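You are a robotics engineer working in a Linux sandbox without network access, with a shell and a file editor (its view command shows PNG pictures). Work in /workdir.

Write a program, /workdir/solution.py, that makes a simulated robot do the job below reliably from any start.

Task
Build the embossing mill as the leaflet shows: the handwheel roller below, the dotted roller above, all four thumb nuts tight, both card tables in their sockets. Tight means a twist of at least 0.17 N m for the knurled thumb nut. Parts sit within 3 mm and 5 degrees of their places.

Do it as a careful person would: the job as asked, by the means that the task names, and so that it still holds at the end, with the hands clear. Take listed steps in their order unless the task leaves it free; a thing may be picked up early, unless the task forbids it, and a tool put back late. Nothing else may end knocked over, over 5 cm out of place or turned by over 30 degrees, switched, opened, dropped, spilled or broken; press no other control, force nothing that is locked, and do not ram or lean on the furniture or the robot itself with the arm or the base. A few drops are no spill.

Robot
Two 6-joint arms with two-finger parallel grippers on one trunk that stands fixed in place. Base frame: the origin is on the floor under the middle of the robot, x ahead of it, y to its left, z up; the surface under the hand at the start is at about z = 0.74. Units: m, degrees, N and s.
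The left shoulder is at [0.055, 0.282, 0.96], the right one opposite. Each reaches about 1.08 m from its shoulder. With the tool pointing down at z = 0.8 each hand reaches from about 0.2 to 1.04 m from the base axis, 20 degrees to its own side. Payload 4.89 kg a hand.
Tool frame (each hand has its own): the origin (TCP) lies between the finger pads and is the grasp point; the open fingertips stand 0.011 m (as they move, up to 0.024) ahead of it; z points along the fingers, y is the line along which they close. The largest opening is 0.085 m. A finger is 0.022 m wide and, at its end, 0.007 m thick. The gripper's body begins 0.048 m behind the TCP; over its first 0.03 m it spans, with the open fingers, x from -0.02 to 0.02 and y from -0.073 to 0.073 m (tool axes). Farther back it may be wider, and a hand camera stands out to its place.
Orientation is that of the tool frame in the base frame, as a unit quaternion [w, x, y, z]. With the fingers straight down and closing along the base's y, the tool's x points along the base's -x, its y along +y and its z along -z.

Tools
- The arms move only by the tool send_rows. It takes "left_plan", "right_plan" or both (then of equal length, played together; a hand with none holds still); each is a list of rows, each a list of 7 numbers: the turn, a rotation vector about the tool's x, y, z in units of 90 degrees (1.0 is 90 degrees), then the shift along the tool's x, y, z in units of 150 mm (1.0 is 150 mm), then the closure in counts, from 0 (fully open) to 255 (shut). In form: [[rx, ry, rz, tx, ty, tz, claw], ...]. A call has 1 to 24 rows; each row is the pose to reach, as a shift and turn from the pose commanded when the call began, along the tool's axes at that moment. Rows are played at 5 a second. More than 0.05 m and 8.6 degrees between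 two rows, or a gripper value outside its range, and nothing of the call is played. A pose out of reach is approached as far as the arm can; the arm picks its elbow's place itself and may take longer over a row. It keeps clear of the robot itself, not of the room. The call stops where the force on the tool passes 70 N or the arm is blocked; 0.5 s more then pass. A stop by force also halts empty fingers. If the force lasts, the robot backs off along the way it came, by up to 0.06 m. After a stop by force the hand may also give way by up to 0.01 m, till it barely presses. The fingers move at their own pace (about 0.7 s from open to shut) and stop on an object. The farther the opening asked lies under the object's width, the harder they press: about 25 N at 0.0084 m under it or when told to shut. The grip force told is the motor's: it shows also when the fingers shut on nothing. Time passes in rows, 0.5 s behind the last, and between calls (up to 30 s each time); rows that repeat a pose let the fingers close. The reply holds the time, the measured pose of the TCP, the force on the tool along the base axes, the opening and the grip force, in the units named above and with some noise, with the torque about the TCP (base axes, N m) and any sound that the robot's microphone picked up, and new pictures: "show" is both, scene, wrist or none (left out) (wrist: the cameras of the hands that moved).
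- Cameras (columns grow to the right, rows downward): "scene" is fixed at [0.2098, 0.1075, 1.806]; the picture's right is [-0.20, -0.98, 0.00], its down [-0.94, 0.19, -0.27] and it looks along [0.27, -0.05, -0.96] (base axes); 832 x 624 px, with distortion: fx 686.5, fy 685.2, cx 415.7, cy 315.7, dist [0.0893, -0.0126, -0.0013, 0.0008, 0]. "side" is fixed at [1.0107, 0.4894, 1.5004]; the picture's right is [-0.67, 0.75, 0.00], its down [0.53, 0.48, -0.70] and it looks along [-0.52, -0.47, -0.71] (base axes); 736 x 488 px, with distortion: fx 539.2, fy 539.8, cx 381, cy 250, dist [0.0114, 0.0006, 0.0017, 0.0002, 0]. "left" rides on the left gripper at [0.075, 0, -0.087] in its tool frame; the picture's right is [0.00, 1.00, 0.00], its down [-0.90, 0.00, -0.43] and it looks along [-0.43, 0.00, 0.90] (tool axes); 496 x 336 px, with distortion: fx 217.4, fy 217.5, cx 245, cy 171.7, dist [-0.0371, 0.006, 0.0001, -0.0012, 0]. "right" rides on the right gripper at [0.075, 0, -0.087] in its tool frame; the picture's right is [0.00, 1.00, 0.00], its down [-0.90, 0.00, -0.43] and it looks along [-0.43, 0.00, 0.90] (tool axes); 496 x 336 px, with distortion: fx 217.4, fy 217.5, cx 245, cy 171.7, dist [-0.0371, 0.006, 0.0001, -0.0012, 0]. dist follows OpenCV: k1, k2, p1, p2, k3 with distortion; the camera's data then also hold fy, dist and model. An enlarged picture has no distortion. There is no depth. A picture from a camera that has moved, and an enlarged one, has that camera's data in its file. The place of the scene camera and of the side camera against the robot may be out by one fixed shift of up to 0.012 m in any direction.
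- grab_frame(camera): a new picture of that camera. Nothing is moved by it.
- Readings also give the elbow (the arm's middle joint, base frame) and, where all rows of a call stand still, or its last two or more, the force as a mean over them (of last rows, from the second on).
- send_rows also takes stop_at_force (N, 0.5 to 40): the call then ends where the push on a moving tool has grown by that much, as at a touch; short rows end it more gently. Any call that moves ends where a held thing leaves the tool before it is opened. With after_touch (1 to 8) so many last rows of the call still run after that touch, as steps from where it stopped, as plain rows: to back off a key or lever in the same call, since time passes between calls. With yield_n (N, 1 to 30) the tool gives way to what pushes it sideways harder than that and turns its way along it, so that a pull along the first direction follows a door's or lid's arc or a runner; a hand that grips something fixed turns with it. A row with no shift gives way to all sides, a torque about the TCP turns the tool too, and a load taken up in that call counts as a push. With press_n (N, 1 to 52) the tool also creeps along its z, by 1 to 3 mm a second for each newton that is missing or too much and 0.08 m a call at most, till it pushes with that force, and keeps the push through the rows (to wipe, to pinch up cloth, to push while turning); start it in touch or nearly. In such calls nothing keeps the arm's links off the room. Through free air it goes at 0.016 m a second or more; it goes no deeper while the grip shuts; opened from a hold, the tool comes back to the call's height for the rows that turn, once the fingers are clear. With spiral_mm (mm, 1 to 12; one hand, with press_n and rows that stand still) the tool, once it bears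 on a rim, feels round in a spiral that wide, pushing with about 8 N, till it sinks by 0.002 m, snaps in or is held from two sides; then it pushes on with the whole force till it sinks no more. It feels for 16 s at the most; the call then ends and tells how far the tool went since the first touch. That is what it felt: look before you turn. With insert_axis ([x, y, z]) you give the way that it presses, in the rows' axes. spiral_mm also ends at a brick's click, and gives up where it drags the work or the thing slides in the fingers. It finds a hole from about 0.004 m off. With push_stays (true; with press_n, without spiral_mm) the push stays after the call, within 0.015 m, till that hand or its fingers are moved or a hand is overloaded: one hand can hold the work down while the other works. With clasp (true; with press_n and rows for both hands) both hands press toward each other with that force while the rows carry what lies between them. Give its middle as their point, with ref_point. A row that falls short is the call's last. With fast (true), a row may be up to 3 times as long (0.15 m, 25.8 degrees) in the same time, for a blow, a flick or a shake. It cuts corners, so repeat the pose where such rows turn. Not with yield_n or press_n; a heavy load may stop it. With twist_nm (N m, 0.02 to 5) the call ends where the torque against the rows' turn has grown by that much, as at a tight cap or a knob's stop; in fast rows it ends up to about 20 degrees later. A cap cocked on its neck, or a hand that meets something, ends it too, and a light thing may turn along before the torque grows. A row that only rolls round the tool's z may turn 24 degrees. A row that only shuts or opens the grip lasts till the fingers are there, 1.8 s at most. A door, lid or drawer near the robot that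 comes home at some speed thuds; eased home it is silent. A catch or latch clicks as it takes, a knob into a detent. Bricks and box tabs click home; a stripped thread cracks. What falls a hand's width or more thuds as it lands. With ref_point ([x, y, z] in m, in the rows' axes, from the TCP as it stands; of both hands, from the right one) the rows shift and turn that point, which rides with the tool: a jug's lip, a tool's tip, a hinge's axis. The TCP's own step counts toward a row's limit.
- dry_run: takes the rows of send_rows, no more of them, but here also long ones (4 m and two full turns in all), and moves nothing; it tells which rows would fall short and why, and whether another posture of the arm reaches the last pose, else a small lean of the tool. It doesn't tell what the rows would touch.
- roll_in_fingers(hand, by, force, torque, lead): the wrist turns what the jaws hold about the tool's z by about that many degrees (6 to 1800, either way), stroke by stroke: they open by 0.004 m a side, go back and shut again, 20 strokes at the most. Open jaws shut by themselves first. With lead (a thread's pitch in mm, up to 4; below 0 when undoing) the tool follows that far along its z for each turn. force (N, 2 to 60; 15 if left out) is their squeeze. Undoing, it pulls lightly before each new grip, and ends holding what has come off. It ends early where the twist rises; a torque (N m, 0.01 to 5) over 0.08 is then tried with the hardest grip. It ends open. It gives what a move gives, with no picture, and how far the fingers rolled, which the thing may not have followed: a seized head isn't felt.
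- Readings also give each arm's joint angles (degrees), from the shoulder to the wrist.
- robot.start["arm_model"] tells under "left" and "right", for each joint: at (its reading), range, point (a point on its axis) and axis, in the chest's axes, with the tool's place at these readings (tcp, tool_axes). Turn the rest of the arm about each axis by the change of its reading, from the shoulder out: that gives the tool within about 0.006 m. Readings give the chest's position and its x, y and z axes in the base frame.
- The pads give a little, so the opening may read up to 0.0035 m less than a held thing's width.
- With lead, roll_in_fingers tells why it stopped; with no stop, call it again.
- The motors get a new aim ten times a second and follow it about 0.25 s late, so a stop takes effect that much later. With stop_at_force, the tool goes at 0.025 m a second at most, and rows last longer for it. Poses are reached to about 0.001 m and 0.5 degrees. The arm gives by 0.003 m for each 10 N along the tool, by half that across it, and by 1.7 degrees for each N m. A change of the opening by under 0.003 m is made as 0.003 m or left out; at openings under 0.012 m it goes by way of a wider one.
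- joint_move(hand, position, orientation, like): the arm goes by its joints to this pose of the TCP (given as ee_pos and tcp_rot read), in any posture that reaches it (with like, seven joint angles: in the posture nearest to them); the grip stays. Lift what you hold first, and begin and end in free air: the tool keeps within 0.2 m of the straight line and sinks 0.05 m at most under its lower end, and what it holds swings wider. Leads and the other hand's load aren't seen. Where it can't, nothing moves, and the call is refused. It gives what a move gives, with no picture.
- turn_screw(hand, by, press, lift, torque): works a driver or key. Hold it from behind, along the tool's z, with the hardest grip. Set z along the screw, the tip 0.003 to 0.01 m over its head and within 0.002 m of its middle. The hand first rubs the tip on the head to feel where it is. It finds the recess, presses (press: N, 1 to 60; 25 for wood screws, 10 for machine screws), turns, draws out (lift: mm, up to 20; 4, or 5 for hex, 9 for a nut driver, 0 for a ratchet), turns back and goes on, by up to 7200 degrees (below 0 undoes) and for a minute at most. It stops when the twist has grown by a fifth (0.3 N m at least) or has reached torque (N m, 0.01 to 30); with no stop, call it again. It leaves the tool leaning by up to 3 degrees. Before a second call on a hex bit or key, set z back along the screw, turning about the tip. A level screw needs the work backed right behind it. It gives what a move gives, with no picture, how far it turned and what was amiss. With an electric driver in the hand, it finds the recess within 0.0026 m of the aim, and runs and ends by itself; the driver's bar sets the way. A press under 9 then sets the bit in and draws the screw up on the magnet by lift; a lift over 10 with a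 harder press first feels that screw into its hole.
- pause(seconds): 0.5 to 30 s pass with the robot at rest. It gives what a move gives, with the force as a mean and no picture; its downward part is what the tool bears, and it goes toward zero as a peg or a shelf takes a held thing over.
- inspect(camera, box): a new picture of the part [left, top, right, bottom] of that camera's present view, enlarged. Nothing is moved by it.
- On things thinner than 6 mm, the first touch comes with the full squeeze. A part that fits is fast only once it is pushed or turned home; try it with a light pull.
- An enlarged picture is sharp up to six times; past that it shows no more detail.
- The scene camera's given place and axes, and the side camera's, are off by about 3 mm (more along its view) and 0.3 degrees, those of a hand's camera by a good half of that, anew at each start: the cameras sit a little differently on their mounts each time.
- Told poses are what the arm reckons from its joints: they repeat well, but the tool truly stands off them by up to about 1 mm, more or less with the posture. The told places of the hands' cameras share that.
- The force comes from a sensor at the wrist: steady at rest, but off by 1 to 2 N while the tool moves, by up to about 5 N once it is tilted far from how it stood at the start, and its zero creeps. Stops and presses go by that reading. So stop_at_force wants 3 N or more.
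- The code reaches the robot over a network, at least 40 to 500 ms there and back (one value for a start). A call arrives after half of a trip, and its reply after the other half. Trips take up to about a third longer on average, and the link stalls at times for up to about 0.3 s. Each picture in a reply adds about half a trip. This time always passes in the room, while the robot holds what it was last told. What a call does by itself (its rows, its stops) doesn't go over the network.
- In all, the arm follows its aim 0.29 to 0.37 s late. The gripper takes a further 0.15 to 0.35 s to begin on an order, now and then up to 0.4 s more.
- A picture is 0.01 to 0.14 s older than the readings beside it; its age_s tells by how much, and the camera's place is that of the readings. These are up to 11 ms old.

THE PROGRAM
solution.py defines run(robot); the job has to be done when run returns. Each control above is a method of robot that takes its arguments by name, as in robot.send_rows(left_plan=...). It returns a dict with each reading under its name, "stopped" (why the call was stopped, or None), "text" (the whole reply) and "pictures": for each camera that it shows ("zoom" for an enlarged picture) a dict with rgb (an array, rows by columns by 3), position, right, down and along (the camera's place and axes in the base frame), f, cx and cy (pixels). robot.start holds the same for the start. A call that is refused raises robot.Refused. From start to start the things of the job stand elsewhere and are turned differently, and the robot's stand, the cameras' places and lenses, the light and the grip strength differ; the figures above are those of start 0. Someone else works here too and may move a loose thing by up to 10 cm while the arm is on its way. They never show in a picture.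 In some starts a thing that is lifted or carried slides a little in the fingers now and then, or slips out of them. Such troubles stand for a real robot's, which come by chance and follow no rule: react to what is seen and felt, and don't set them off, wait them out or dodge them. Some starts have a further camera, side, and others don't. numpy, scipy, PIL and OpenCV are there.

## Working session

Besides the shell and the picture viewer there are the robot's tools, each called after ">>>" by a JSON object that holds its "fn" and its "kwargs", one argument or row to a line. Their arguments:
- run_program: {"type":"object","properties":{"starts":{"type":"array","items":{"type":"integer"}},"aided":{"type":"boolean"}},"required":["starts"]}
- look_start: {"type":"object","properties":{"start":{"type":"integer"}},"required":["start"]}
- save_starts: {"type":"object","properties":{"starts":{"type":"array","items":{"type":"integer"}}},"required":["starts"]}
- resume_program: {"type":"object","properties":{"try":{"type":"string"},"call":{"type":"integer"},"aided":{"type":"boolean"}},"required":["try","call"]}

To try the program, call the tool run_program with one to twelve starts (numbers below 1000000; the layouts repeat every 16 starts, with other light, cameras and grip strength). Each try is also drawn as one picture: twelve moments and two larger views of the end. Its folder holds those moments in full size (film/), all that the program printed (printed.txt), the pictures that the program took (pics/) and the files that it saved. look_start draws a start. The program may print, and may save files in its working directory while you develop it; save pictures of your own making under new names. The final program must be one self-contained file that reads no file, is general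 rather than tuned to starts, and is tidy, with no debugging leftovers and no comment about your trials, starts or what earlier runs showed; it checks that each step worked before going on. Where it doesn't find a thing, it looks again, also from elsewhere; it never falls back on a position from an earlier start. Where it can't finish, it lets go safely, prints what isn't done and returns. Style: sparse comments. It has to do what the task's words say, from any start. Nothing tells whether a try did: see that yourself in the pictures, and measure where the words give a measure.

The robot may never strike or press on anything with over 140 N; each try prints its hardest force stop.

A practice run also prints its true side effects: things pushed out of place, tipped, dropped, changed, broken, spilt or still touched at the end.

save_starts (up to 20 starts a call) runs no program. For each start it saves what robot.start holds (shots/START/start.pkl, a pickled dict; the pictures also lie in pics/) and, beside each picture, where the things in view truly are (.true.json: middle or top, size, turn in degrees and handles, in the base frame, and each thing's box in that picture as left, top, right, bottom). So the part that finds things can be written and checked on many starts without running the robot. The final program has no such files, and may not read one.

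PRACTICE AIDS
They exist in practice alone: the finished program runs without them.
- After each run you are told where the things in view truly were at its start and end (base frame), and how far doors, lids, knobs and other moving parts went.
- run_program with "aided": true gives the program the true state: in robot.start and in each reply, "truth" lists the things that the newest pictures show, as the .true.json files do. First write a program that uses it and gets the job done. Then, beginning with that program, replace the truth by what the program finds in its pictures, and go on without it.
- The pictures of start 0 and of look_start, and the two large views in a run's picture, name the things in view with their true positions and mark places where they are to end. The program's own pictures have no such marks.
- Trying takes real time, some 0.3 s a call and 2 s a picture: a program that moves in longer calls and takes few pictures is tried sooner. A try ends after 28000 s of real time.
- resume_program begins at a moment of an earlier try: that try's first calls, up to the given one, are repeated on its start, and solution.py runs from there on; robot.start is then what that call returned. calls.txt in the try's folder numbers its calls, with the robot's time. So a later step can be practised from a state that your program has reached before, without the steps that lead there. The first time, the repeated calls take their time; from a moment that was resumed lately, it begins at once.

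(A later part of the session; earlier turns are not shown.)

```bash
cd /workdir && ls && ls src tmp runs 2>/dev/null | head -120 && wc -l src/*
```

```text
ex1.py
ex2.py
lib0.py
mk.sh
mont.py
pics
pics.py
runs
shots
solution.py
src
start0
tmp
runs:
002_start0
004_start0
005_start1
006_start15
007_start13
007_start2
007_start4
007_start9
008_start19
008_start25
009_start32
009_start34
009_start36
009_start37
009_start38
009_start39
009_start40
009_start42
009_start43
009_start44
009_start45
009_start46
010_start113
010_start121
010_start130
011_start113
012_start129
012_start144
012_start146
012_start147
012_start149
012_start157
013_start113
013_start130

src:
a_geom.py
b_models.py
c_fit.py
d_find.py
e_arm.py
f_plan.py
g_job.py

tmp:
a.jpg
b.jpg
bad25_look10_0.jpg
dev.py
ex3.py
ex4.py
ex5.py
ex6.py
ex7.py
ex8.py
exlib.py
lib.py
m0.jpg
m1.jpg
m2.jpg
m3.jpg
meas.py
models0.py
mont.py
o1
o2
ortho.py
replay.py
rl.py
t1.py
t10.py
t11.py
t12.py
t13.py
t14.py
t15.py
t16.py
t2.py
t3.py
t4.py
t5.py
t6.py
t7.py
t8.py
t9.py
top012_144.jpg
top012_147.jpg
top012_157.jpg
top19.jpg
top25.jpg
top32.jpg
top34.jpg
top36.jpg
top37.jpg
top38.jpg
top39.jpg
top40.jpg
top42.jpg
top43.jpg
top44.jpg
top45.jpg
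top46.jpg
vis.py
  197 src/a_geom.py
  178 src/b_models.py
  179 src/c_fit.py
  167 src/d_find.py
  112 src/e_arm.py
  115 src/f_plan.py
  384 src/g_job.py
 1332 total
```

```bash
cd /workdir && cat src/a_geom.py src/b_models.py
```

```text
"""Builds the embossing mill: finds each part by its edges, sets it in place and checks it."""
import functools
import itertools
from collections import namedtuple

import cv2
import numpy as np
from scipy import ndimage
from scipy.spatial.distance import cdist
from scipy.spatial.transform import Rotation

MM = 1e-3
EX, EY, EZ = np.eye(3)
HANDS = ("left", "right")
RNG = np.random.default_rng(0)
DOWN = np.diag([-1.0, 1.0, -1.0])
WIDEST, HAND_LENGTH, WRIST_AHEAD, WRIST_ASIDE = 0.085, 0.242, 0.1, 0.133


# ---------------------------------------------------------------- poses (4 x 4, metres)

def unit(v):
    v = np.asarray(v, float)
    return v / np.maximum(np.linalg.norm(v, axis=-1, keepdims=True), 1e-12)


def turn(axis, degrees):
    return Rotation.from_rotvec(unit(axis) * np.radians(degrees)).as_matrix()


def pose(p=(0, 0, 0), rot=None):
    out = np.eye(4)
    out[:3, 3] = p
    if rot is not None:
        out[:3, :3] = rot
    return out


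def inv(t):
    return pose(-t[:3, :3].T @ t[:3, 3], t[:3, :3].T)


def apply(t, points):
    return np.asarray(points) @ t[:3, :3].T + t[:3, 3]


def shifted(t, by):
    return pose(t[:3, 3] + by, t[:3, :3])


def nudged(t, delta):
    """The pose shifted by delta[:3] and turned about its own origin by the vector delta[3:]."""
    return pose(t[:3, 3] + delta[:3], Rotation.from_rotvec(delta[3:]).as_matrix() @ t[:3, :3])


def rotvec(a, b):
    return Rotation.from_matrix(b[:3, :3] @ a[:3, :3].T).as_rotvec()


def angle(a, b):
    return np.degrees(np.linalg.norm(rotvec(a, b)))


def gap(a, b):
    return np.linalg.norm(a[:3, 3] - b[:3, 3])


def between(u, v):
    return np.degrees(np.arccos(np.clip(unit(u) @ unit(v), -1, 1)))


def swing(u, v):
    """The smallest turn that takes direction u to direction v."""
    axis = np.cross(u, v)
    if np.linalg.norm(axis) < 1e-9:
        axis = np.cross(u, EX if abs(u[0]) < 0.9 else EY)
    return turn(axis, between(u, v))


def heading(v):
    return np.degrees(np.arctan2(v[1], v[0]))


# ---------------------------------------------------------------- shapes (given in mm)

class Shape:
    """Boxes and rods that fill a part, and the edges that a camera sees on it."""

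    def __init__(self, size):
        self.size = size * MM
        self.boxes, self.rods, self.rounds = [], [], []
        self.points, self.tangents = np.zeros((0, 3)), np.zeros((0, 3))
        self.weights = np.zeros(0)

    def add(self, points, tangents, weight):
        self.points = np.vstack([self.points, points * MM])
        self.tangents = np.vstack([self.tangents, np.broadcast_to(tangents, points.shape)])
        self.weights = np.r_[self.weights, np.full(len(points), weight)]

    def line(self, a, b, step=3.0, weight=1.0):
        a, b = np.array(a, float), np.array(b, float)
        n = max(1, int(np.linalg.norm(b - a) / step))
        self.add(a + np.outer((np.arange(n) + 0.5) / n, b - a), unit(b - a), weight)

    def arc(self, centre, u, v, radius, degrees=360, n=16, weight=1.0):
        a = np.radians(degrees) * (np.arange(n)[:, None] + 0.5) / n
        self.add(centre + radius * (np.cos(a) * u + np.sin(a) * v), np.cos(a) * v - np.sin(a) * u, weight)

    def frame(self, lo, hi, z, inset=0.0, step=3.0, weight=1.0):
        for x in (lo[0], hi[0]):
            self.line((x, lo[1] + inset, z), (x, hi[1] - inset, z), step, weight)
        for y in (lo[1], hi[1]):
            self.line((lo[0] + inset, y, z), (hi[0] - inset, y, z), step, weight)

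    def box(self, lo, hi, edges=True, step=3.0):
        lo, hi = np.minimum(lo, hi).astype(float), np.maximum(lo, hi).astype(float)
        self.boxes.append(((lo + hi) / 2 * MM, (hi - lo) / 2 * MM))
        if edges:
            self.frame(lo, hi, lo[2], step=step)
            self.frame(lo, hi, hi[2], step=step)
            for x, y in itertools.product((lo[0], hi[0]), (lo[1], hi[1])):
                self.line((x, y, lo[2]), (x, y, hi[2]), step)

    def rod(self, centre, axis, half, radius, step=3.0, weight=1.0):
        centre = np.array(centre, float)
        self.rods.append((centre * MM, axis, half * MM, radius * MM))
        n = max(2, int(2 * half / step))
        along = np.outer((np.arange(n) + 0.5) / n * 2 * half - half, np.eye(3)[axis])
        if weight:
            self.rounds.append(((centre + along) * MM, np.eye(3)[axis], radius * MM, weight))

    def outline(self, eye):
        """Edge points, tangents and weights, with the silhouettes of the rods as seen from eye."""
        points, tangents, weights = [self.points], [self.tangents], [self.weights]
        for spine, axis, radius, weight in self.rounds:
            out = eye - spine[0]
            out -= axis * (out @ axis)
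            c = min(radius / max(np.linalg.norm(out), 1e-6), 1.0)
            for side in (-1, 1):
                points.append(spine + radius * (c * unit(out) + side * np.sqrt(1 - c * c) * np.cross(axis, unit(out))))
                tangents.append(np.broadcast_to(axis, spine.shape))
                weights.append(np.full(len(spine), weight))
        return np.vstack(points), np.vstack(tangents), np.concatenate(weights)

    def hides(self, eye, points, grow):
        """Which points lie behind or inside this shape (grown by so much), seen from eye."""
        ray = points - eye
        ray = np.where(np.abs(ray) < 1e-9, 1e-9, ray)
        hidden = np.zeros(len(points), bool)
        for centre, half in self.boxes:
            a, b = (centre - half - grow - eye) / ray, (centre + half + grow - eye) / ray
            near, far = np.minimum(a, b).max(1), np.maximum(a, b).min(1)
            hidden |= (near < far) & (near < 1) & (far > 0)
        for centre, axis, half, radius in self.rods:
            across = [k for k in range(3) if k != axis]
            o, d = (eye - centre)[across], ray[:, across]
            dd, od = (d * d).sum(1), d @ o
            root = np.sqrt(np.maximum(od * od - dd * (o @ o - (radius + grow) ** 2), 0))
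            a, b = [(centre[axis] + s * (half + grow) - eye[axis]) / ray[:, axis] for s in (-1, 1)]
            near = np.maximum((-od - root) / dd, np.minimum(a, b))
            far = np.minimum((-od + root) / dd, np.maximum(a, b))
            hidden |= (near < far) & (near < 1) & (far > 0)
        return hidden

    def distance(self, points):
        """Signed distance of points from the shape."""
        best = np.full(len(points), np.inf)
        offsets = [np.abs(points - centre) - half for centre, half in self.boxes]
        for centre, axis, half, radius in self.rods:
            d = points - centre
            offsets.append(np.c_[np.abs(d[:, axis]) - half, np.linalg.norm(np.delete(d, axis, 1), axis=1) - radius])
        for q in offsets:
            best = np.minimum(best, np.linalg.norm(np.maximum(q, 0), axis=1) + np.minimum(q.max(1), 0))
        return best

    def height(self, points, floor):
        """The top of the boxes over each point, or the floor."""
        top = np.zeros(len(points)) + floor
        for centre, half in self.boxes:
            over = (np.abs(points[:, :2] - centre[:2]) < half[:2]).all(1)
            top[over] = np.maximum(top[over], centre[2] + half[2])
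        return top

    def skin(self, step=4 * MM):
        """Points spread over the surface."""
        def spread(half):
            return np.linspace(-half, half, int(np.ceil(2 * half / step)) + 1)

        out = []
        for centre, half in self.boxes:
            grid = np.stack(np.meshgrid(*[spread(h) for h in half]), -1).reshape(-1, 3)
            out.append(centre + grid[(np.abs(grid) > half - 1e-9).any(1)])
        for centre, axis, half, radius in self.rods:
            a = np.linspace(0, 2 * np.pi, 4 * int(np.ceil(1.6 * radius / step)), endpoint=False)
            ring = np.insert(radius * np.c_[np.cos(a), np.sin(a)], axis, 0, 1)
            out += [centre + ring + s * np.eye(3)[axis] for s in spread(half)]
        return np.vstack(out)


def block_shape(height, grooves):
    s, h = Shape(40), height / 2
    s.box((-39, -10, -h), (39, 10, h), edges=False)
    for face, end in itertools.product((-1, 1), repeat=2):
        z, groove = face * h, 5.1 if face in grooves else 0
        s.line((39 * end, -10, z), (39 * end, 10, z), 2)
        s.line((39 * end, 10 * face, -h), (39 * end, 10 * face, h))
        s.arc((28 * end, 0, z), EX, EY, 3.4)
        for k in (-1, 1):
            s.line((groove * k, 10 * end, z), (39 * k, 10 * end, z))
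        if groove:
            s.line((groove * end, -10, z), (groove * end, 10, z), 1.5)
            s.arc((0, 10 * end, z), EX, -face * EZ, groove, 180, 10)
    return s


def roller_shape(wheel):
    s = Shape(90)
    s.rod((0, 0, 0), 1, 58.4, 13)
    for k in (-1, 1):
        end = 98 if wheel and k < 0 else 82
        s.arc((0, 58.4 * k, 0), EX, EZ, 13, n=28)
        s.arc((0, 59.4 * k, 0), EX, EZ, 12, n=28)
        s.rod((0, k * (59.4 + end) / 2, 0), 1, (end - 59.4) / 2, 5)
        s.arc((0, end * k, 0), EX, EZ, 4.8)
        if wheel:
            s.arc((0, -106 + 7.5 * k, 0), EX, EZ, 21.8, n=36)
    if wheel:
        s.rod((0, -106, 0), 1, 6.5, 22.6)
    return s


def nut_shape():
    s = Shape(11)
    s.rod((0, 0, 1.5), 2, 5, 10.75, 1.5)
    s.rod((0, 0, -5), 2, 1.5, 7, 1.5)
    for z, radius, n in ((6.3, 10.75, 40), (-3.3, 10.75, 40), (-6.5, 7, 24), (6.4, 3.1, 20), (-6.4, 3.1, 20)):
        s.arc((0, 0, z), EX, EY, radius, n=n)
    return s


def table_shape():
    s = Shape(56)
    s.box((-12, -30, -23.5), (12, 30, 5.5))
    s.box((-25, -56, 5.5), (25, 56, 9.5))
    for k in (-1, 1):
        s.box((-25, 52 * k, 9.5), (25, 56 * k, 23.5), step=2.5)
    return s


def base_shape():
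    s = Shape(90)
    s.box((-62, -86, 0), (62, 86, 18), edges=False)
    s.box((-64, -88, 2), (64, 88, 16), edges=False)
    for k, z in itertools.product((-1, 1), (2, 16)):
        s.rod((62 * k, 0, z), 1, 84, 2, 5, 0.5)
        s.rod((0, 86 * k, z), 0, 60, 2, 5, 0.5)
    for e in (-1, 1):
        x = 42 * e
        s.frame((x - 12.5, -30.5), (x + 12.5, 30.5), 28, 1, 2.5)
        s.frame((x - 16.5, -34.5), (x + 16.5, 34.5), 28, 3, 2.5)
        for k in (-1, 1):
            s.box((x + 12.5 * k, -34.5, 18), (x + 16.5 * k, 34.5, 28), edges=False)
            s.box((x - 12.5, 30.5 * k, 18), (x + 12.5, 34.5 * k, 28), edges=False)
            s.rod((28 * e, 70 * k, 48), 2, 30, 2.9)
            s.rod((28 * e, 70 * k, 85.5), 2, 7.5, 3.0, 1.5)
            s.arc((28 * e, 70 * k, 94), EX, EY, 2.1, n=8)
    return s


def fingertip(width):
    """How far the fingertips stand ahead of the TCP at this opening."""
    return np.sqrt((57.15 * MM) ** 2 - (width / 2 - 5.5 * MM) ** 2) - 32.5 * MM


@functools.lru_cache(64)
def gripper_shape(width, camera=False):
    s, w, tip = Shape(100), width / MM / 2, fingertip(width) / MM
    for k in (-1, 1):
        for half, inner, outer, front, back in ((11, w, w + 7, tip, tip - 38), (8, w + 7, w + 13, tip - 7, tip - 40),
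                                                (14, w, w + 33, tip - 40, tip - 58), (19, 0.4 * w, 62 + w / 4, tip - 58, -92)):
            s.box((-half, inner * k, back), (half, outer * k, front), edges=False)
    s.box((-19, -40, -100), (19, 40, -47), edges=False)
    s.box((-56, -17, -123), (-30, 17, -84), edges=False)
    if camera:
        s.box((30, -17, -120), (93, 17, -83), edges=False)
    s.rod((0, 0, -150), 2, 50, 39, weight=0)
    return s


def board_shape():
    s = Shape(400)
    s.box((-225, -380, -9), (105, 380, 0), edges=False)
    return s


def cradles_shape():
    s = Shape(200)
    for y, k in itertools.product((-183, -47, 47, 183), (-1, 1)):
        s.box((-145, y - 6, 0), (-145 + 16 * k, y + 6, 20), edges=False)
        s.box((-145 + 6 * k, y - 6, 20), (-145 + 16 * k, y + 6, 30), edges=False)
    return s


Grasp = namedtuple("Grasp", "at width cost")


def grasps_at(point, axis, width, depths):
    """Tool poses in a part's frame that close on a point along an axis, from all round it."""
    first, width = EX if abs(axis[2]) > 0.9 else EZ, width * MM
    for a, sign, depth in itertools.product(np.arange(0, 360, 7.5), (1, -1), depths):
        y, z = sign * axis, turn(axis, a) @ first
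        at = pose(np.array(point) * MM + z * (depth * MM - fingertip(width)), np.c_[np.cross(y, z), y, z])
        yield Grasp(at, width, 0.2 * np.linalg.norm(point) + max(depths) - depth)


class Kind:
    """A kind of part: its looks, the ways it can lie, its grips, and its places on the base (mm)."""

    def __init__(self, name, shape, colour, rests, twins, grips, slots, entry, axis=None, push=10):
        self.name, self.shape, self.colour, self.rests, self.axis, self.push = name, shape, colour, rests, axis, push
        self.twins, self.entry, self.skin = [pose(rot=t) for t in twins], entry * MM, shape.skin()
        self.slots = [pose(np.array(s) * MM) for s in slots]
        self.grasps = [g for grip in grips for g in grasps_at(*grip)]

    def squared(self, at):
        """The same pose, with a round part spun about its axis till its x is level and its z points up."""
        if self.axis is None or abs(at[2, self.axis]) > 0.9999:
            return at
        axis = at[:3, self.axis]
        x = unit(np.cross(axis, EZ))
        return pose(at[:3, 3], np.c_[x, axis, np.cross(x, axis)] if self.axis == 1 else np.c_[x, np.cross(axis, x), axis])

    def stances(self, rest):
        """The turns about the vertical of one way to lie that look different."""
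        own = [rest @ t[:3, :3] @ rest.T for t in self.twins]
        period = 360 / sum(t[2, 2] > 0.999 for t in own)
        n = int(np.ceil(np.radians(period) * self.shape.size / (4.5 * MM)))
        return [turn(EZ, period * i / n) @ rest for i in range(n)]


def make_kinds():
    """The kinds in the order of the leaflet. A grip is: point, closing axis, width, fingertip depths."""
    same, half = np.eye(3), [np.eye(3), turn(EZ, 180)]
    lying = [same, turn(EX, 90), turn(EY, 90), turn(EX, 180)]
    ochre, red = (0.25, 0.63, 4.0, 5.4), (0.8, -0.07, 3.8, 5.1)

    def block(name, height, grooves, colour, z):
        depths = (6, 3, 0, -2)
        grips = [((x, 0, 0), EY, 20, depths) for x in (0, -14, 14, -28, 28)]
        grips += [((0, 0, 0), EX, 78, depths)] + [((x, 0, 0), EZ, height, depths) for x in (-16, 16)]
        both = len(grooves) == 2
        return Kind(name, block_shape(height, grooves), colour, lying[:3] if both else lying,
                    half + [turn(EX, 180), turn(EY, 180)] * both, grips, [(0, 70, z), (0, -70, z)], 94 - z + height / 2)

    def roller(name, wheel, colour, z):
        grips = [((0, y - 10 * wheel, 0), EX, 26, (8, 6, 4)) for y in (0, -15, 15, -30, 30)]
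        return Kind(name, roller_shape(wheel), colour, [same], [same] if wheel else half, grips, [(0, 0, z)], 13, axis=1)

    spins = [turn(EZ, a) for a in range(0, 360, 15)]
    nut = Kind("thumb nut", nut_shape(), (0.02, 0.05, 4.3, 5.5), [same, turn(EX, 40), turn(EX, 90), turn(EX, 180)], spins,
               [(t @ (x, 0, 1.5), t[:, 1], 21.6, (5, 3.5, 2, 0.5)) for t in spins[:12] for x in (0, -5, 5)],
               [(x, y, 86.5) for x in (-28, 28) for y in (70, -70)], 14, axis=2)
    table = Kind("card table", table_shape(), (0.04, 0.11, 4.7, 5.7),
                 [same] + [turn(EX, a) for a in (13, 45, 90)] + [turn(EY, a) for a in (20, 65, 90, 180)], half,
                 [((x, y, 17), EY, 4.5, (6, 4, 2, 0)) for x in (-14, 14) for y in (-54, 54)]
                 + [((0, y, 7.5), EX, 50, (8,)) for y in (0, -25, 25)]
                 + [((0, 0, -12), EX, 24, (6, 2)), ((0, 0, -12), EY, 60, (6, 2))],
                 [(-42, 0, 41.5), (42, 0, 41.5)], 10, push=5)
    return [block("lower block", 20, (1,), ochre, 28), roller("handwheel roller", True, (-0.05, -0.06, 4.1, 4.9), 38),
            block("spacer block", 26, (-1, 1), (-0.01, -0.02, 3.5, 4.6), 51), roller("dotted roller", False, ochre, 64),
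            block("bearing cap", 16, (-1,), red, 72), nut, table]


BASE, BOARD, CRADLES, KINDS = base_shape(), board_shape(), cradles_shape(), make_kinds()
NUT, GREEN = KINDS[5], (-0.35, 0.11, 4.3, 5.7)
```

```bash
cd /workdir && cat src/c_fit.py src/d_find.py
```

```text
# ---------------------------------------------------------------- fitting shapes to pictures

class View:
    """An undistorted picture with its camera's pose, and what stands in front of the parts."""

    def __init__(self, picture, mount=np.eye(4)):
        u, _, vt = np.linalg.svd(np.array([picture[k] for k in ("right", "down", "along")], float).T)
        self.told = pose(picture["position"], u @ vt)
        self.pose = self.told @ mount
        self.f, self.centre = float(picture["f"]), np.array([picture["cx"], picture["cy"]]) - 0.5
        self.rgb = np.asarray(picture["rgb"])
        self.size = np.array(self.rgb.shape[1::-1])
        self.log = cv2.GaussianBlur(np.log(self.rgb.astype(np.float32) + 25), (0, 0), 0.7)
        self.covers = []

    @property
    def eye(self):
        return self.pose[:3, 3]

    def project(self, points):
        c = apply(inv(self.pose), points)
        return self.centre + self.f * c[..., :2] / np.maximum(c[..., 2:], 1e-3)

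    def holds(self, pixels, margin=2):
        return ((pixels > margin) & (pixels < self.size - 1 - margin)).all(-1)

    def sample(self, image, pixels):
        flat = pixels.reshape(len(pixels), -1, 2).astype(np.float32)
        out = cv2.remap(image, flat, None, cv2.INTER_LINEAR, borderMode=cv2.BORDER_REPLICATE)
        return out.reshape(pixels.shape[:-1] + image.shape[2:])


class Outline:
    """The edges of a posed shape that one view shows."""

    def __init__(self, view, shape, at, covers=(), clip=True):
        eye = apply(inv(at), view.eye)
        points, tangents, weights = shape.outline(eye)
        keep = ~shape.hides(eye, points, -0.25 * MM)
        points, tangents, weights = apply(at, points[keep]), tangents[keep] @ at[:3, :3].T, weights[keep]
        pixels = view.project(points)
        along = view.project(points + tangents * 0.1 * MM) - pixels
        depth = (points - view.eye) @ view.pose[:3, 2]
        length = np.linalg.norm(along, axis=1) * depth / (view.f * 0.1 * MM)
        weights = weights * np.minimum(length, 1)
        keep = (depth > 0.02) & (length > 0.25) & (view.holds(pixels) | (not clip))
        for other, where, grow in list(covers) + view.covers:
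            back = inv(where)
            keep &= ~other.hides(apply(back, view.eye), apply(back, points), grow)
        self.points, self.pixels, self.depth, self.weights = points[keep], pixels[keep], depth[keep], weights[keep]
        self.along, self.count = unit(along[keep]), keep.sum()
        self.normals = np.c_[-self.along[:, 1], self.along[:, 0]]


class Edges(Outline):
    """An outline with the contrast across each of its points."""

    def __init__(self, view, shape, at, reach, covers=()):
        super().__init__(view, shape, at, covers)
        if not self.count:
            return
        self.scale = view.f / np.median(self.depth)
        slope = ((self.pixels - view.centre) * self.normals).sum(1) / view.f
        self.pull = (np.c_[self.normals, -slope] * (view.f / self.depth)[:, None]) @ view.pose[:3, :3].T
        self.jacobian = np.c_[self.pull, np.cross(self.points - at[:3, 3], self.pull)]
        self.reach = int(np.clip(reach * self.scale, 4, 120))
        across = np.arange(-self.reach - 1, self.reach + 2)
        taps = np.linspace(-1, 1, 5) * np.clip(0.8 * MM * self.scale, 1.5, 4)
        grid = (self.pixels[:, None, None] + across[None, :, None, None] * self.normals[:, None, None]
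                + taps[None, None, :, None] * self.along[:, None, None])
        strip = view.sample(view.log, grid).mean(2)
        self.step = np.linalg.norm(strip[:, 2:] - strip[:, :-2], axis=2)
        beside = ndimage.grey_opening(self.step, size=(1, 9), mode="nearest")
        sharp = np.maximum(self.step - beside - 0.008, 0)
        self.peaks = (self.step >= ndimage.maximum_filter1d(self.step, 3, axis=1)) * sharp / (sharp + 0.05)
        self.peaks[:, [0, -1]] = 0

    def response(self, slack):
        """For each edge point and offset in pixels, how well a contrast within slack supports it."""
        width = max(slack * self.scale, 0.9)
        offsets = np.arange(-int(2 * width) - 1, int(2 * width) + 2)
        log = ndimage.grey_dilation(np.log(self.peaks + 1e-4), structure=-0.5 * (offsets[None] / width) ** 2,
                                    mode="constant", cval=-9)
        return np.exp(log)

    def matches(self, slack):
        """The offset in pixels of the likeliest contrast near each point, and its strength."""
        width = max(slack * self.scale, 1.0)
        value = self.peaks * np.exp(-0.5 * (np.arange(-self.reach, self.reach + 1) / width) ** 2)
        k = np.clip(value.argmax(1), 1, 2 * self.reach - 1)
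        rows = np.arange(self.count)
        a, b, c = (self.step[rows, k + d] for d in (-1, 0, 1))
        return k - self.reach + np.clip(0.5 * (a - c) / np.minimum(a - 2 * b + c, -1e-6), -0.5, 0.5), value[rows, k]


def seen_edges(views, shape, at, reach, covers):
    return [e for e in (Edges(v, shape, at, reach, covers) for v in views) if e.count > 3]


def freedom(shift, degrees, axes=np.eye(3)):
    """Columns that span the motions a fit may make, each as long as the motion that is expected."""
    basis = np.diag(np.r_[np.broadcast_to(shift, 3) * MM, np.radians(np.broadcast_to(degrees, 3))])
    return np.kron(np.eye(2), axes) @ basis[:, basis.any(0)]


def search(views, shape, at, basis, covers=(), rounds=(1.0, 0.45, 0.2), tries=700):
    """Random search for the pose whose edges meet the most contrast."""
    for spread in rounds:
        span = spread * np.linalg.norm((np.abs(basis[:3]) + shape.size * np.abs(basis[3:])), axis=1).max()
        edges = seen_edges(views, shape, at, 2.5 * span, covers)
        if not edges:
            break
        mean, root = np.zeros(basis.shape[1]), spread * np.eye(basis.shape[1])
        for slack in (0.25, 0.18, 0.12, 0.08):
            draws = mean + np.vstack([np.zeros(len(mean)), RNG.standard_normal((tries, len(mean))) @ root.T])
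            scores = 0
            for e in edges:
                table = (e.response(slack * span) * e.weights[:, None]).astype(np.float32)
                index = np.clip(np.rint(draws @ (e.jacobian @ basis).T).astype(int) + e.reach, 0, 2 * e.reach)
                scores = scores + table.ravel()[index + np.arange(e.count) * table.shape[1]].sum(1)
            best = draws[np.argsort(-scores)[:tries // 25]]
            mean = best[:3].mean(0)
            root = np.linalg.cholesky((best - mean).T @ (best - mean) / len(best) + (0.04 * spread) ** 2 * np.eye(len(mean)))
        at = nudged(at, basis @ best[0])
    return at


def polish(views, shape, at, basis, covers=(), slacks=(0.8, 0.6, 0.4, 0.3, 0.2, 0.2)):
    """Least squares on the nearest contrasts."""
    moved = np.zeros(basis.shape[1])
    for slack in slacks:
        normal, pull = np.eye(len(moved)), -moved
        for e in seen_edges(views, shape, at, 3 * slack * MM, covers):
            offset, strength = e.matches(slack * MM)
            jacobian, weight = e.jacobian @ basis, strength * e.weights
            normal += jacobian.T @ (jacobian * weight[:, None])
            pull = pull + jacobian.T @ (offset * weight)
        step = np.linalg.solve(normal, pull)
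        moved += step
        at = nudged(at, basis @ step)
    return at


def support(views, shape, at, covers=(), slack=0.3):
    """Mean contrast on the visible edges, and how much edge is in view."""
    edges = [Edges(v, shape, at, 3 * slack * MM, covers) for v in views]
    seen = sum(e.weights.sum() for e in edges)
    found = sum(e.matches(slack * MM)[1] @ e.weights for e in edges if e.count)
    return found / max(seen, 1.0), seen


def calibrate(views, shape, at):
    """The shape's pose and the error of the hand camera's mount that agree with all views."""
    mount, moved = inv(views[0].told) @ views[0].pose, np.zeros(12)
    basis = np.diag(np.r_[[5 * MM] * 3, np.radians([0.05, 0.05, 1]), np.array([1.5, 1.5, 2.5]) * MM, np.radians([0.15] * 3)])
    own = [polish([v], shape, search([v], shape, at, freedom(3, 0.5)), freedom(2, 1)) for v in views]
    fits = []
    for view, fit in zip(views, own):
        e = Edges(view, shape, fit, MM)
        weight = e.matches(0.2 * MM)[1] * e.weights
        spread = np.linalg.inv(e.jacobian.T @ (e.jacobian * weight[:, None]) + 1e4 * np.eye(6))
        fits.append((inv(view.pose) @ fit, np.linalg.inv(spread + np.diag(np.r_[[0.3 * MM] * 3, [1e-3] * 3] ** 2))))
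    for _ in range(4):
        normal, pull = np.eye(12), -moved
        for view, (seen, trust) in zip(views, fits):
            camera = view.told @ mount
            fit, rot = camera @ seen, camera[:3, :3]
            lever = np.cross(rot.T, fit[:3, 3] - camera[:3, 3]).T
            jacobian = np.c_[np.eye(6), -np.block([[rot, lever], [np.zeros((3, 3)), rot]])] @ basis
            normal += jacobian.T @ trust @ jacobian
            pull = pull + jacobian.T @ trust @ np.r_[fit[:3, 3] - at[:3, 3], rotvec(at, fit)]
        step = np.linalg.solve(normal, pull)
        moved += step
        at, mount = nudged(at, (basis @ step)[:6]), mount @ nudged(np.eye(4), (basis @ step)[6:])
    for view in views:
        view.pose = view.told @ mount
    return at, mount


# ---------------------------------------------------------------- finding parts

Part = namedtuple("Part", "kind at score")


def overhead(views, lo, hi, scale):
    """Joins views taken from one place into one that looks straight down, and tells which pixels they fill."""
    eye, size = views[0].eye, np.ceil((hi - lo)[:2] * scale).astype(int)
    x, y = np.meshgrid(lo[0] + np.arange(size[0]) / scale, hi[1] - np.arange(size[1]) / scale)
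    level = np.dstack([x, y, np.full_like(x, lo[2])])
    total, weight = 0, 0
    for view in views:
        pixels = view.project(level).astype(np.float32)
        share = np.clip(np.minimum(pixels, view.size - 1 - pixels).min(2), 1e-3, 80).astype(np.float32) ** 2
        blur = max(0.4 * view.f / (eye[2] - lo[2]) / scale, 0.3)
        total += view.sample(cv2.GaussianBlur(view.rgb.astype(np.float32), (0, 0), blur), pixels) * share[..., None]
        weight += share
    camera = dict(position=eye, right=EX, down=-EY, along=-EZ, f=(eye[2] - lo[2]) * scale,
                  cx=(eye[0] - lo[0]) * scale + 0.5, cy=(hi[1] - eye[1]) * scale + 0.5)
    return View(dict(camera, rgb=total / weight[..., None])), weight > 4


def likeness(log, colour):
    """How well colours (logarithms) agree with: red over green, green over blue, darkest, brightest."""
    red, green, blue = np.moveaxis(log, -1, 0)
    tint = np.hypot(red - green - colour[0], green - blue - colour[1]) / (0.13 + 0.15 * np.hypot(*colour[:2]))
    shade = (green - np.clip(green, colour[2], colour[3])) / 0.2
    return np.exp(-0.5 * (tint ** 4 + shade ** 2))


def colour_match(views, kind, at):
    pixels = [v.project(apply(at, kind.skin)) for v in views]
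    shown = np.concatenate([likeness(v.sample(v.log, p[None])[0], kind.colour)[v.holds(p)] for v, p in zip(views, pixels)])
    return min(shown.sum() / (0.55 * max(len(shown), 1)), 1.0)


def over_ground(base, points):
    """How high the points stand over the table top, the board, its cradles and the base plate."""
    local = apply(inv(base), points)
    plate = (np.abs(local[:, :2]) < (0.064, 0.088)).all(1)
    return local[:, 2] - np.where(plate, 18 * MM, CRADLES.height(local, BOARD.height(local, -9 * MM)))


class Finder:
    """Slides the outlines of the parts over an overhead view, their middles from lo to hi."""
    SCALE, CELL, RIM = 2000, 3, 80

    def __init__(self, views, base, lo, hi):
        self.base, rim = base, self.RIM * self.CELL / self.SCALE
        self.top, filled = overhead(views, np.r_[lo[:2] - rim, base[2, 3] + 0.012], hi + rim, self.SCALE)
        self.filled = filled.astype(np.float32)
        dx, dy = (cv2.Sobel(self.top.log, -1, *d, scale=0.25) for d in ((1, 0), (0, 1)))
        steps = [np.sqrt(np.square(dx * float(np.cos(a)) + dy * float(np.sin(a))).sum(2)) * self.filled
                 for a in np.arange(8) * np.pi / 8]
        maps = []
        for k, step in enumerate(steps):
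            beside = cv2.morphologyEx(step, cv2.MORPH_OPEN, np.ones((7, 7)))
            sharp = np.maximum(step - np.maximum(1.3 * steps[k - 4], beside) - 0.015, 0)
            spread = cv2.dilate(sharp / (sharp + 0.05), np.ones((5, 5)))
            maps.append(cv2.GaussianBlur(spread, (0, 0), 1.5)[::self.CELL, ::self.CELL])
        self.maps = list(np.array(maps) - 0.4 * np.mean(maps, 0))
        self.busy = cv2.dilate(np.clip(np.max(steps, 0) / 0.3 - 0.2, 0, 1), np.ones((3, 3)))

    def spot(self, pixel, z):
        ray = self.top.pose[:3, :3] @ np.r_[(pixel - self.top.centre) / self.top.f, 1]
        return self.top.eye + ray * (z - self.top.eye[2]) / ray[2]

    def slide(self, kind, rot, corner, size, colour):
        """The score of one stance at each cell of a tile."""
        middle = (corner + size / 2) * self.CELL
        at = pose(self.spot(middle, self.base[2, 3] - (kind.skin @ rot[2]).min()), rot)
        outline = Outline(self.top, kind.shape, at, clip=False)
        some = np.searchsorted(np.cumsum(outline.weights), (np.arange(48) + 0.5) / 48 * outline.weights.sum())
        bins = np.rint(np.arctan2(*outline.normals[some].T[::-1]) * 8 / np.pi).astype(int) % 8
        inside = self.top.project(apply(at, 0.85 * kind.skin[np.linspace(0, len(kind.skin) - 1, 14).astype(int)]))

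        def mean(images, pixels):
            cells = corner + np.clip(np.rint((pixels - middle) / self.CELL), -self.RIM, self.RIM).astype(int)
            return sum(m[v:v + size[1], u:u + size[0]] for m, (u, v) in zip(images, cells)) / len(cells)

        return mean([self.maps[k] for k in bins], outline.pixels[some]) * np.minimum(mean([colour] * 14, inside) / 0.55, 1)

    def guesses(self, kind):
        """Rough poses, the likeliest first."""
        colour = (likeness(self.top.log, kind.colour) * self.filled)[::self.CELL, ::self.CELL].astype(np.float32)
        cells, found = np.array(colour.shape[::-1]) - 2 * self.RIM, []
        count = np.ceil(cells / (160 * (self.top.eye[2] - self.base[2, 3]) + 30)).astype(int)
        size = cells // count
        for corner, rest in itertools.product(self.RIM + np.argwhere(np.ones(count)) * size, kind.rests):
            if colour[corner[1]:, corner[0]:][:size[1], :size[0]].sum() < 20:
                continue
            stances = kind.stances(self.base[:3, :3] @ rest)
            scores = np.array([self.slide(kind, rot, corner, size, colour) for rot in stances])
            best = scores.max(0) * (1 if rest is kind.rests[0] else 0.88)
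            for v, u in np.argwhere((best >= ndimage.maximum_filter(best, 9)) & (best > 0.12)):
                found.append((best[v, u], (corner + (u, v)) * self.CELL, stances[scores[:, v, u].argmax()]))
        for score, pixel, rot in sorted(found, key=lambda f: -f[0]):
            at = pose(self.spot(pixel, self.base[2, 3] + 0.012), rot)
            at[:3, 3] = self.spot(pixel, at[2, 3] - np.percentile(over_ground(self.base, apply(at, kind.skin)), 2))
            yield Part(kind, at, score)

    def clutter(self, part):
        """Contrast within the part's silhouette that none of its edges explains."""
        inside = self.top.project(apply(part.at, part.kind.skin))
        edges = Outline(self.top, part.kind.shape, part.at, clip=False).pixels
        return self.top.sample(self.busy, inside[None])[0] @ (cdist(inside, edges).min(1) > 4) / len(inside)


def refit(views, kind, at, basis, covers=()):
    """The best pose near a guess. A turn about a round part's own axis doesn't show."""
    if kind.axis is not None:
        basis = np.vstack([basis[:3], basis[3:] - np.outer(at[:3, kind.axis], at[:3, kind.axis] @ basis[3:])])
    at = polish(views, kind.shape, search(views, kind.shape, at, basis, covers), basis, covers)
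    return Part(kind, at, support(views, kind.shape, at, covers)[0] * colour_match(views, kind, at))


def clashes(part, solids):
    """Whether the part would reach well into one of the solids."""
    points = apply(part.at, np.vstack([np.zeros(3), part.kind.skin[::5]]))
    depths = [shape.distance(apply(inv(at), points)) for shape, at in solids]
    return any(d[0] < 2 * MM or (d < -1.5 * MM).mean() > 0.08 for d in depths)


def gather(finders, wanted, solids, refuted):
    """The best parts that the finders show, as many of each kind as are wanted, large kinds first."""
    parts, solids = [], list(solids)
    for kind in sorted(wanted, key=lambda k: -k.shape.size):
        fits, covers = [], [(shape, at, MM) for shape, at in solids]
        for finder in finders:
            tried = [p.at for p in refuted if p.kind is kind] * 2
            limit = len(tried) + 3 * wanted[kind] + 4
            for guess in finder.guesses(kind):
                x, y, _ = apply(inv(finder.base), guess.at[:3, 3])
                fresh = sum(gap(guess.at, t) < 0.8 * kind.shape.size for t in tried) < 2
                if fresh and x > -0.27 and (x < 0.14 or abs(y) > 0.27) and not clashes(guess, solids):
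                    tried.append(guess.at)
                    fit = refit([finder.top], kind, guess.at, freedom((1.5, 1.5, 0.5), (3, 3, 2)), covers)
                    fits.append(fit._replace(score=(fit.score + guess.score - finder.clutter(fit)) / 2))
                if len(tried) >= limit:
                    break
        for fit in sorted(fits, key=lambda f: -f.score):
            if sum(p.kind is kind for p in parts) < wanted[kind] and fit.score > 0.3 and not clashes(fit, solids):
                parts.append(fit)
                solids.append((kind.shape, fit.at))
    return parts


def identify(views, base, kind, near, covers):
    """The exact pose of a part that lies near a point, from close views."""
    def evidence(part):
        return (part.score - 0.4 + 0.02 * part.at[2, 2]) * support(views, kind.shape, part.at, covers)[1]

    guesses = itertools.islice(Finder(views[:1], base, near - 0.03, near + 0.03).guesses(kind), 8)
    fits = sorted((refit(views, kind, g.at, freedom((2, 2, 4), (6, 6, 3)), covers) for g in guesses), key=lambda f: f.score)[-4:]
    if not fits:
        return Part(kind, pose(near), 0.0)
    fits += [refit(views, kind, f.at, freedom((1.5, 1.5, 3), (7, 7, 2)), covers) for f in fits]
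    fits.append(refit(views, kind, max(fits, key=evidence).at @ pose(rot=turn(EX, 180)), freedom(1, 2), covers))
    best = max(fits, key=evidence if max(f.score for f in fits) > 0.4 else lambda f: f.score)
    face = np.round(best.at[2, :3])
    if kind.axis != 1 and between(best.at[2, :3], face) < 6:
        level = pose(best.at[:3, 3], swing(best.at[:3, :3] @ face, EZ) @ best.at[:3, :3])
        level = refit(views, kind, level, freedom(0.5, (0, 0, 0.4)), covers)
        best = level if level.score > 0.9 * best.score else best
    return best._replace(at=kind.squared(best.at))
```

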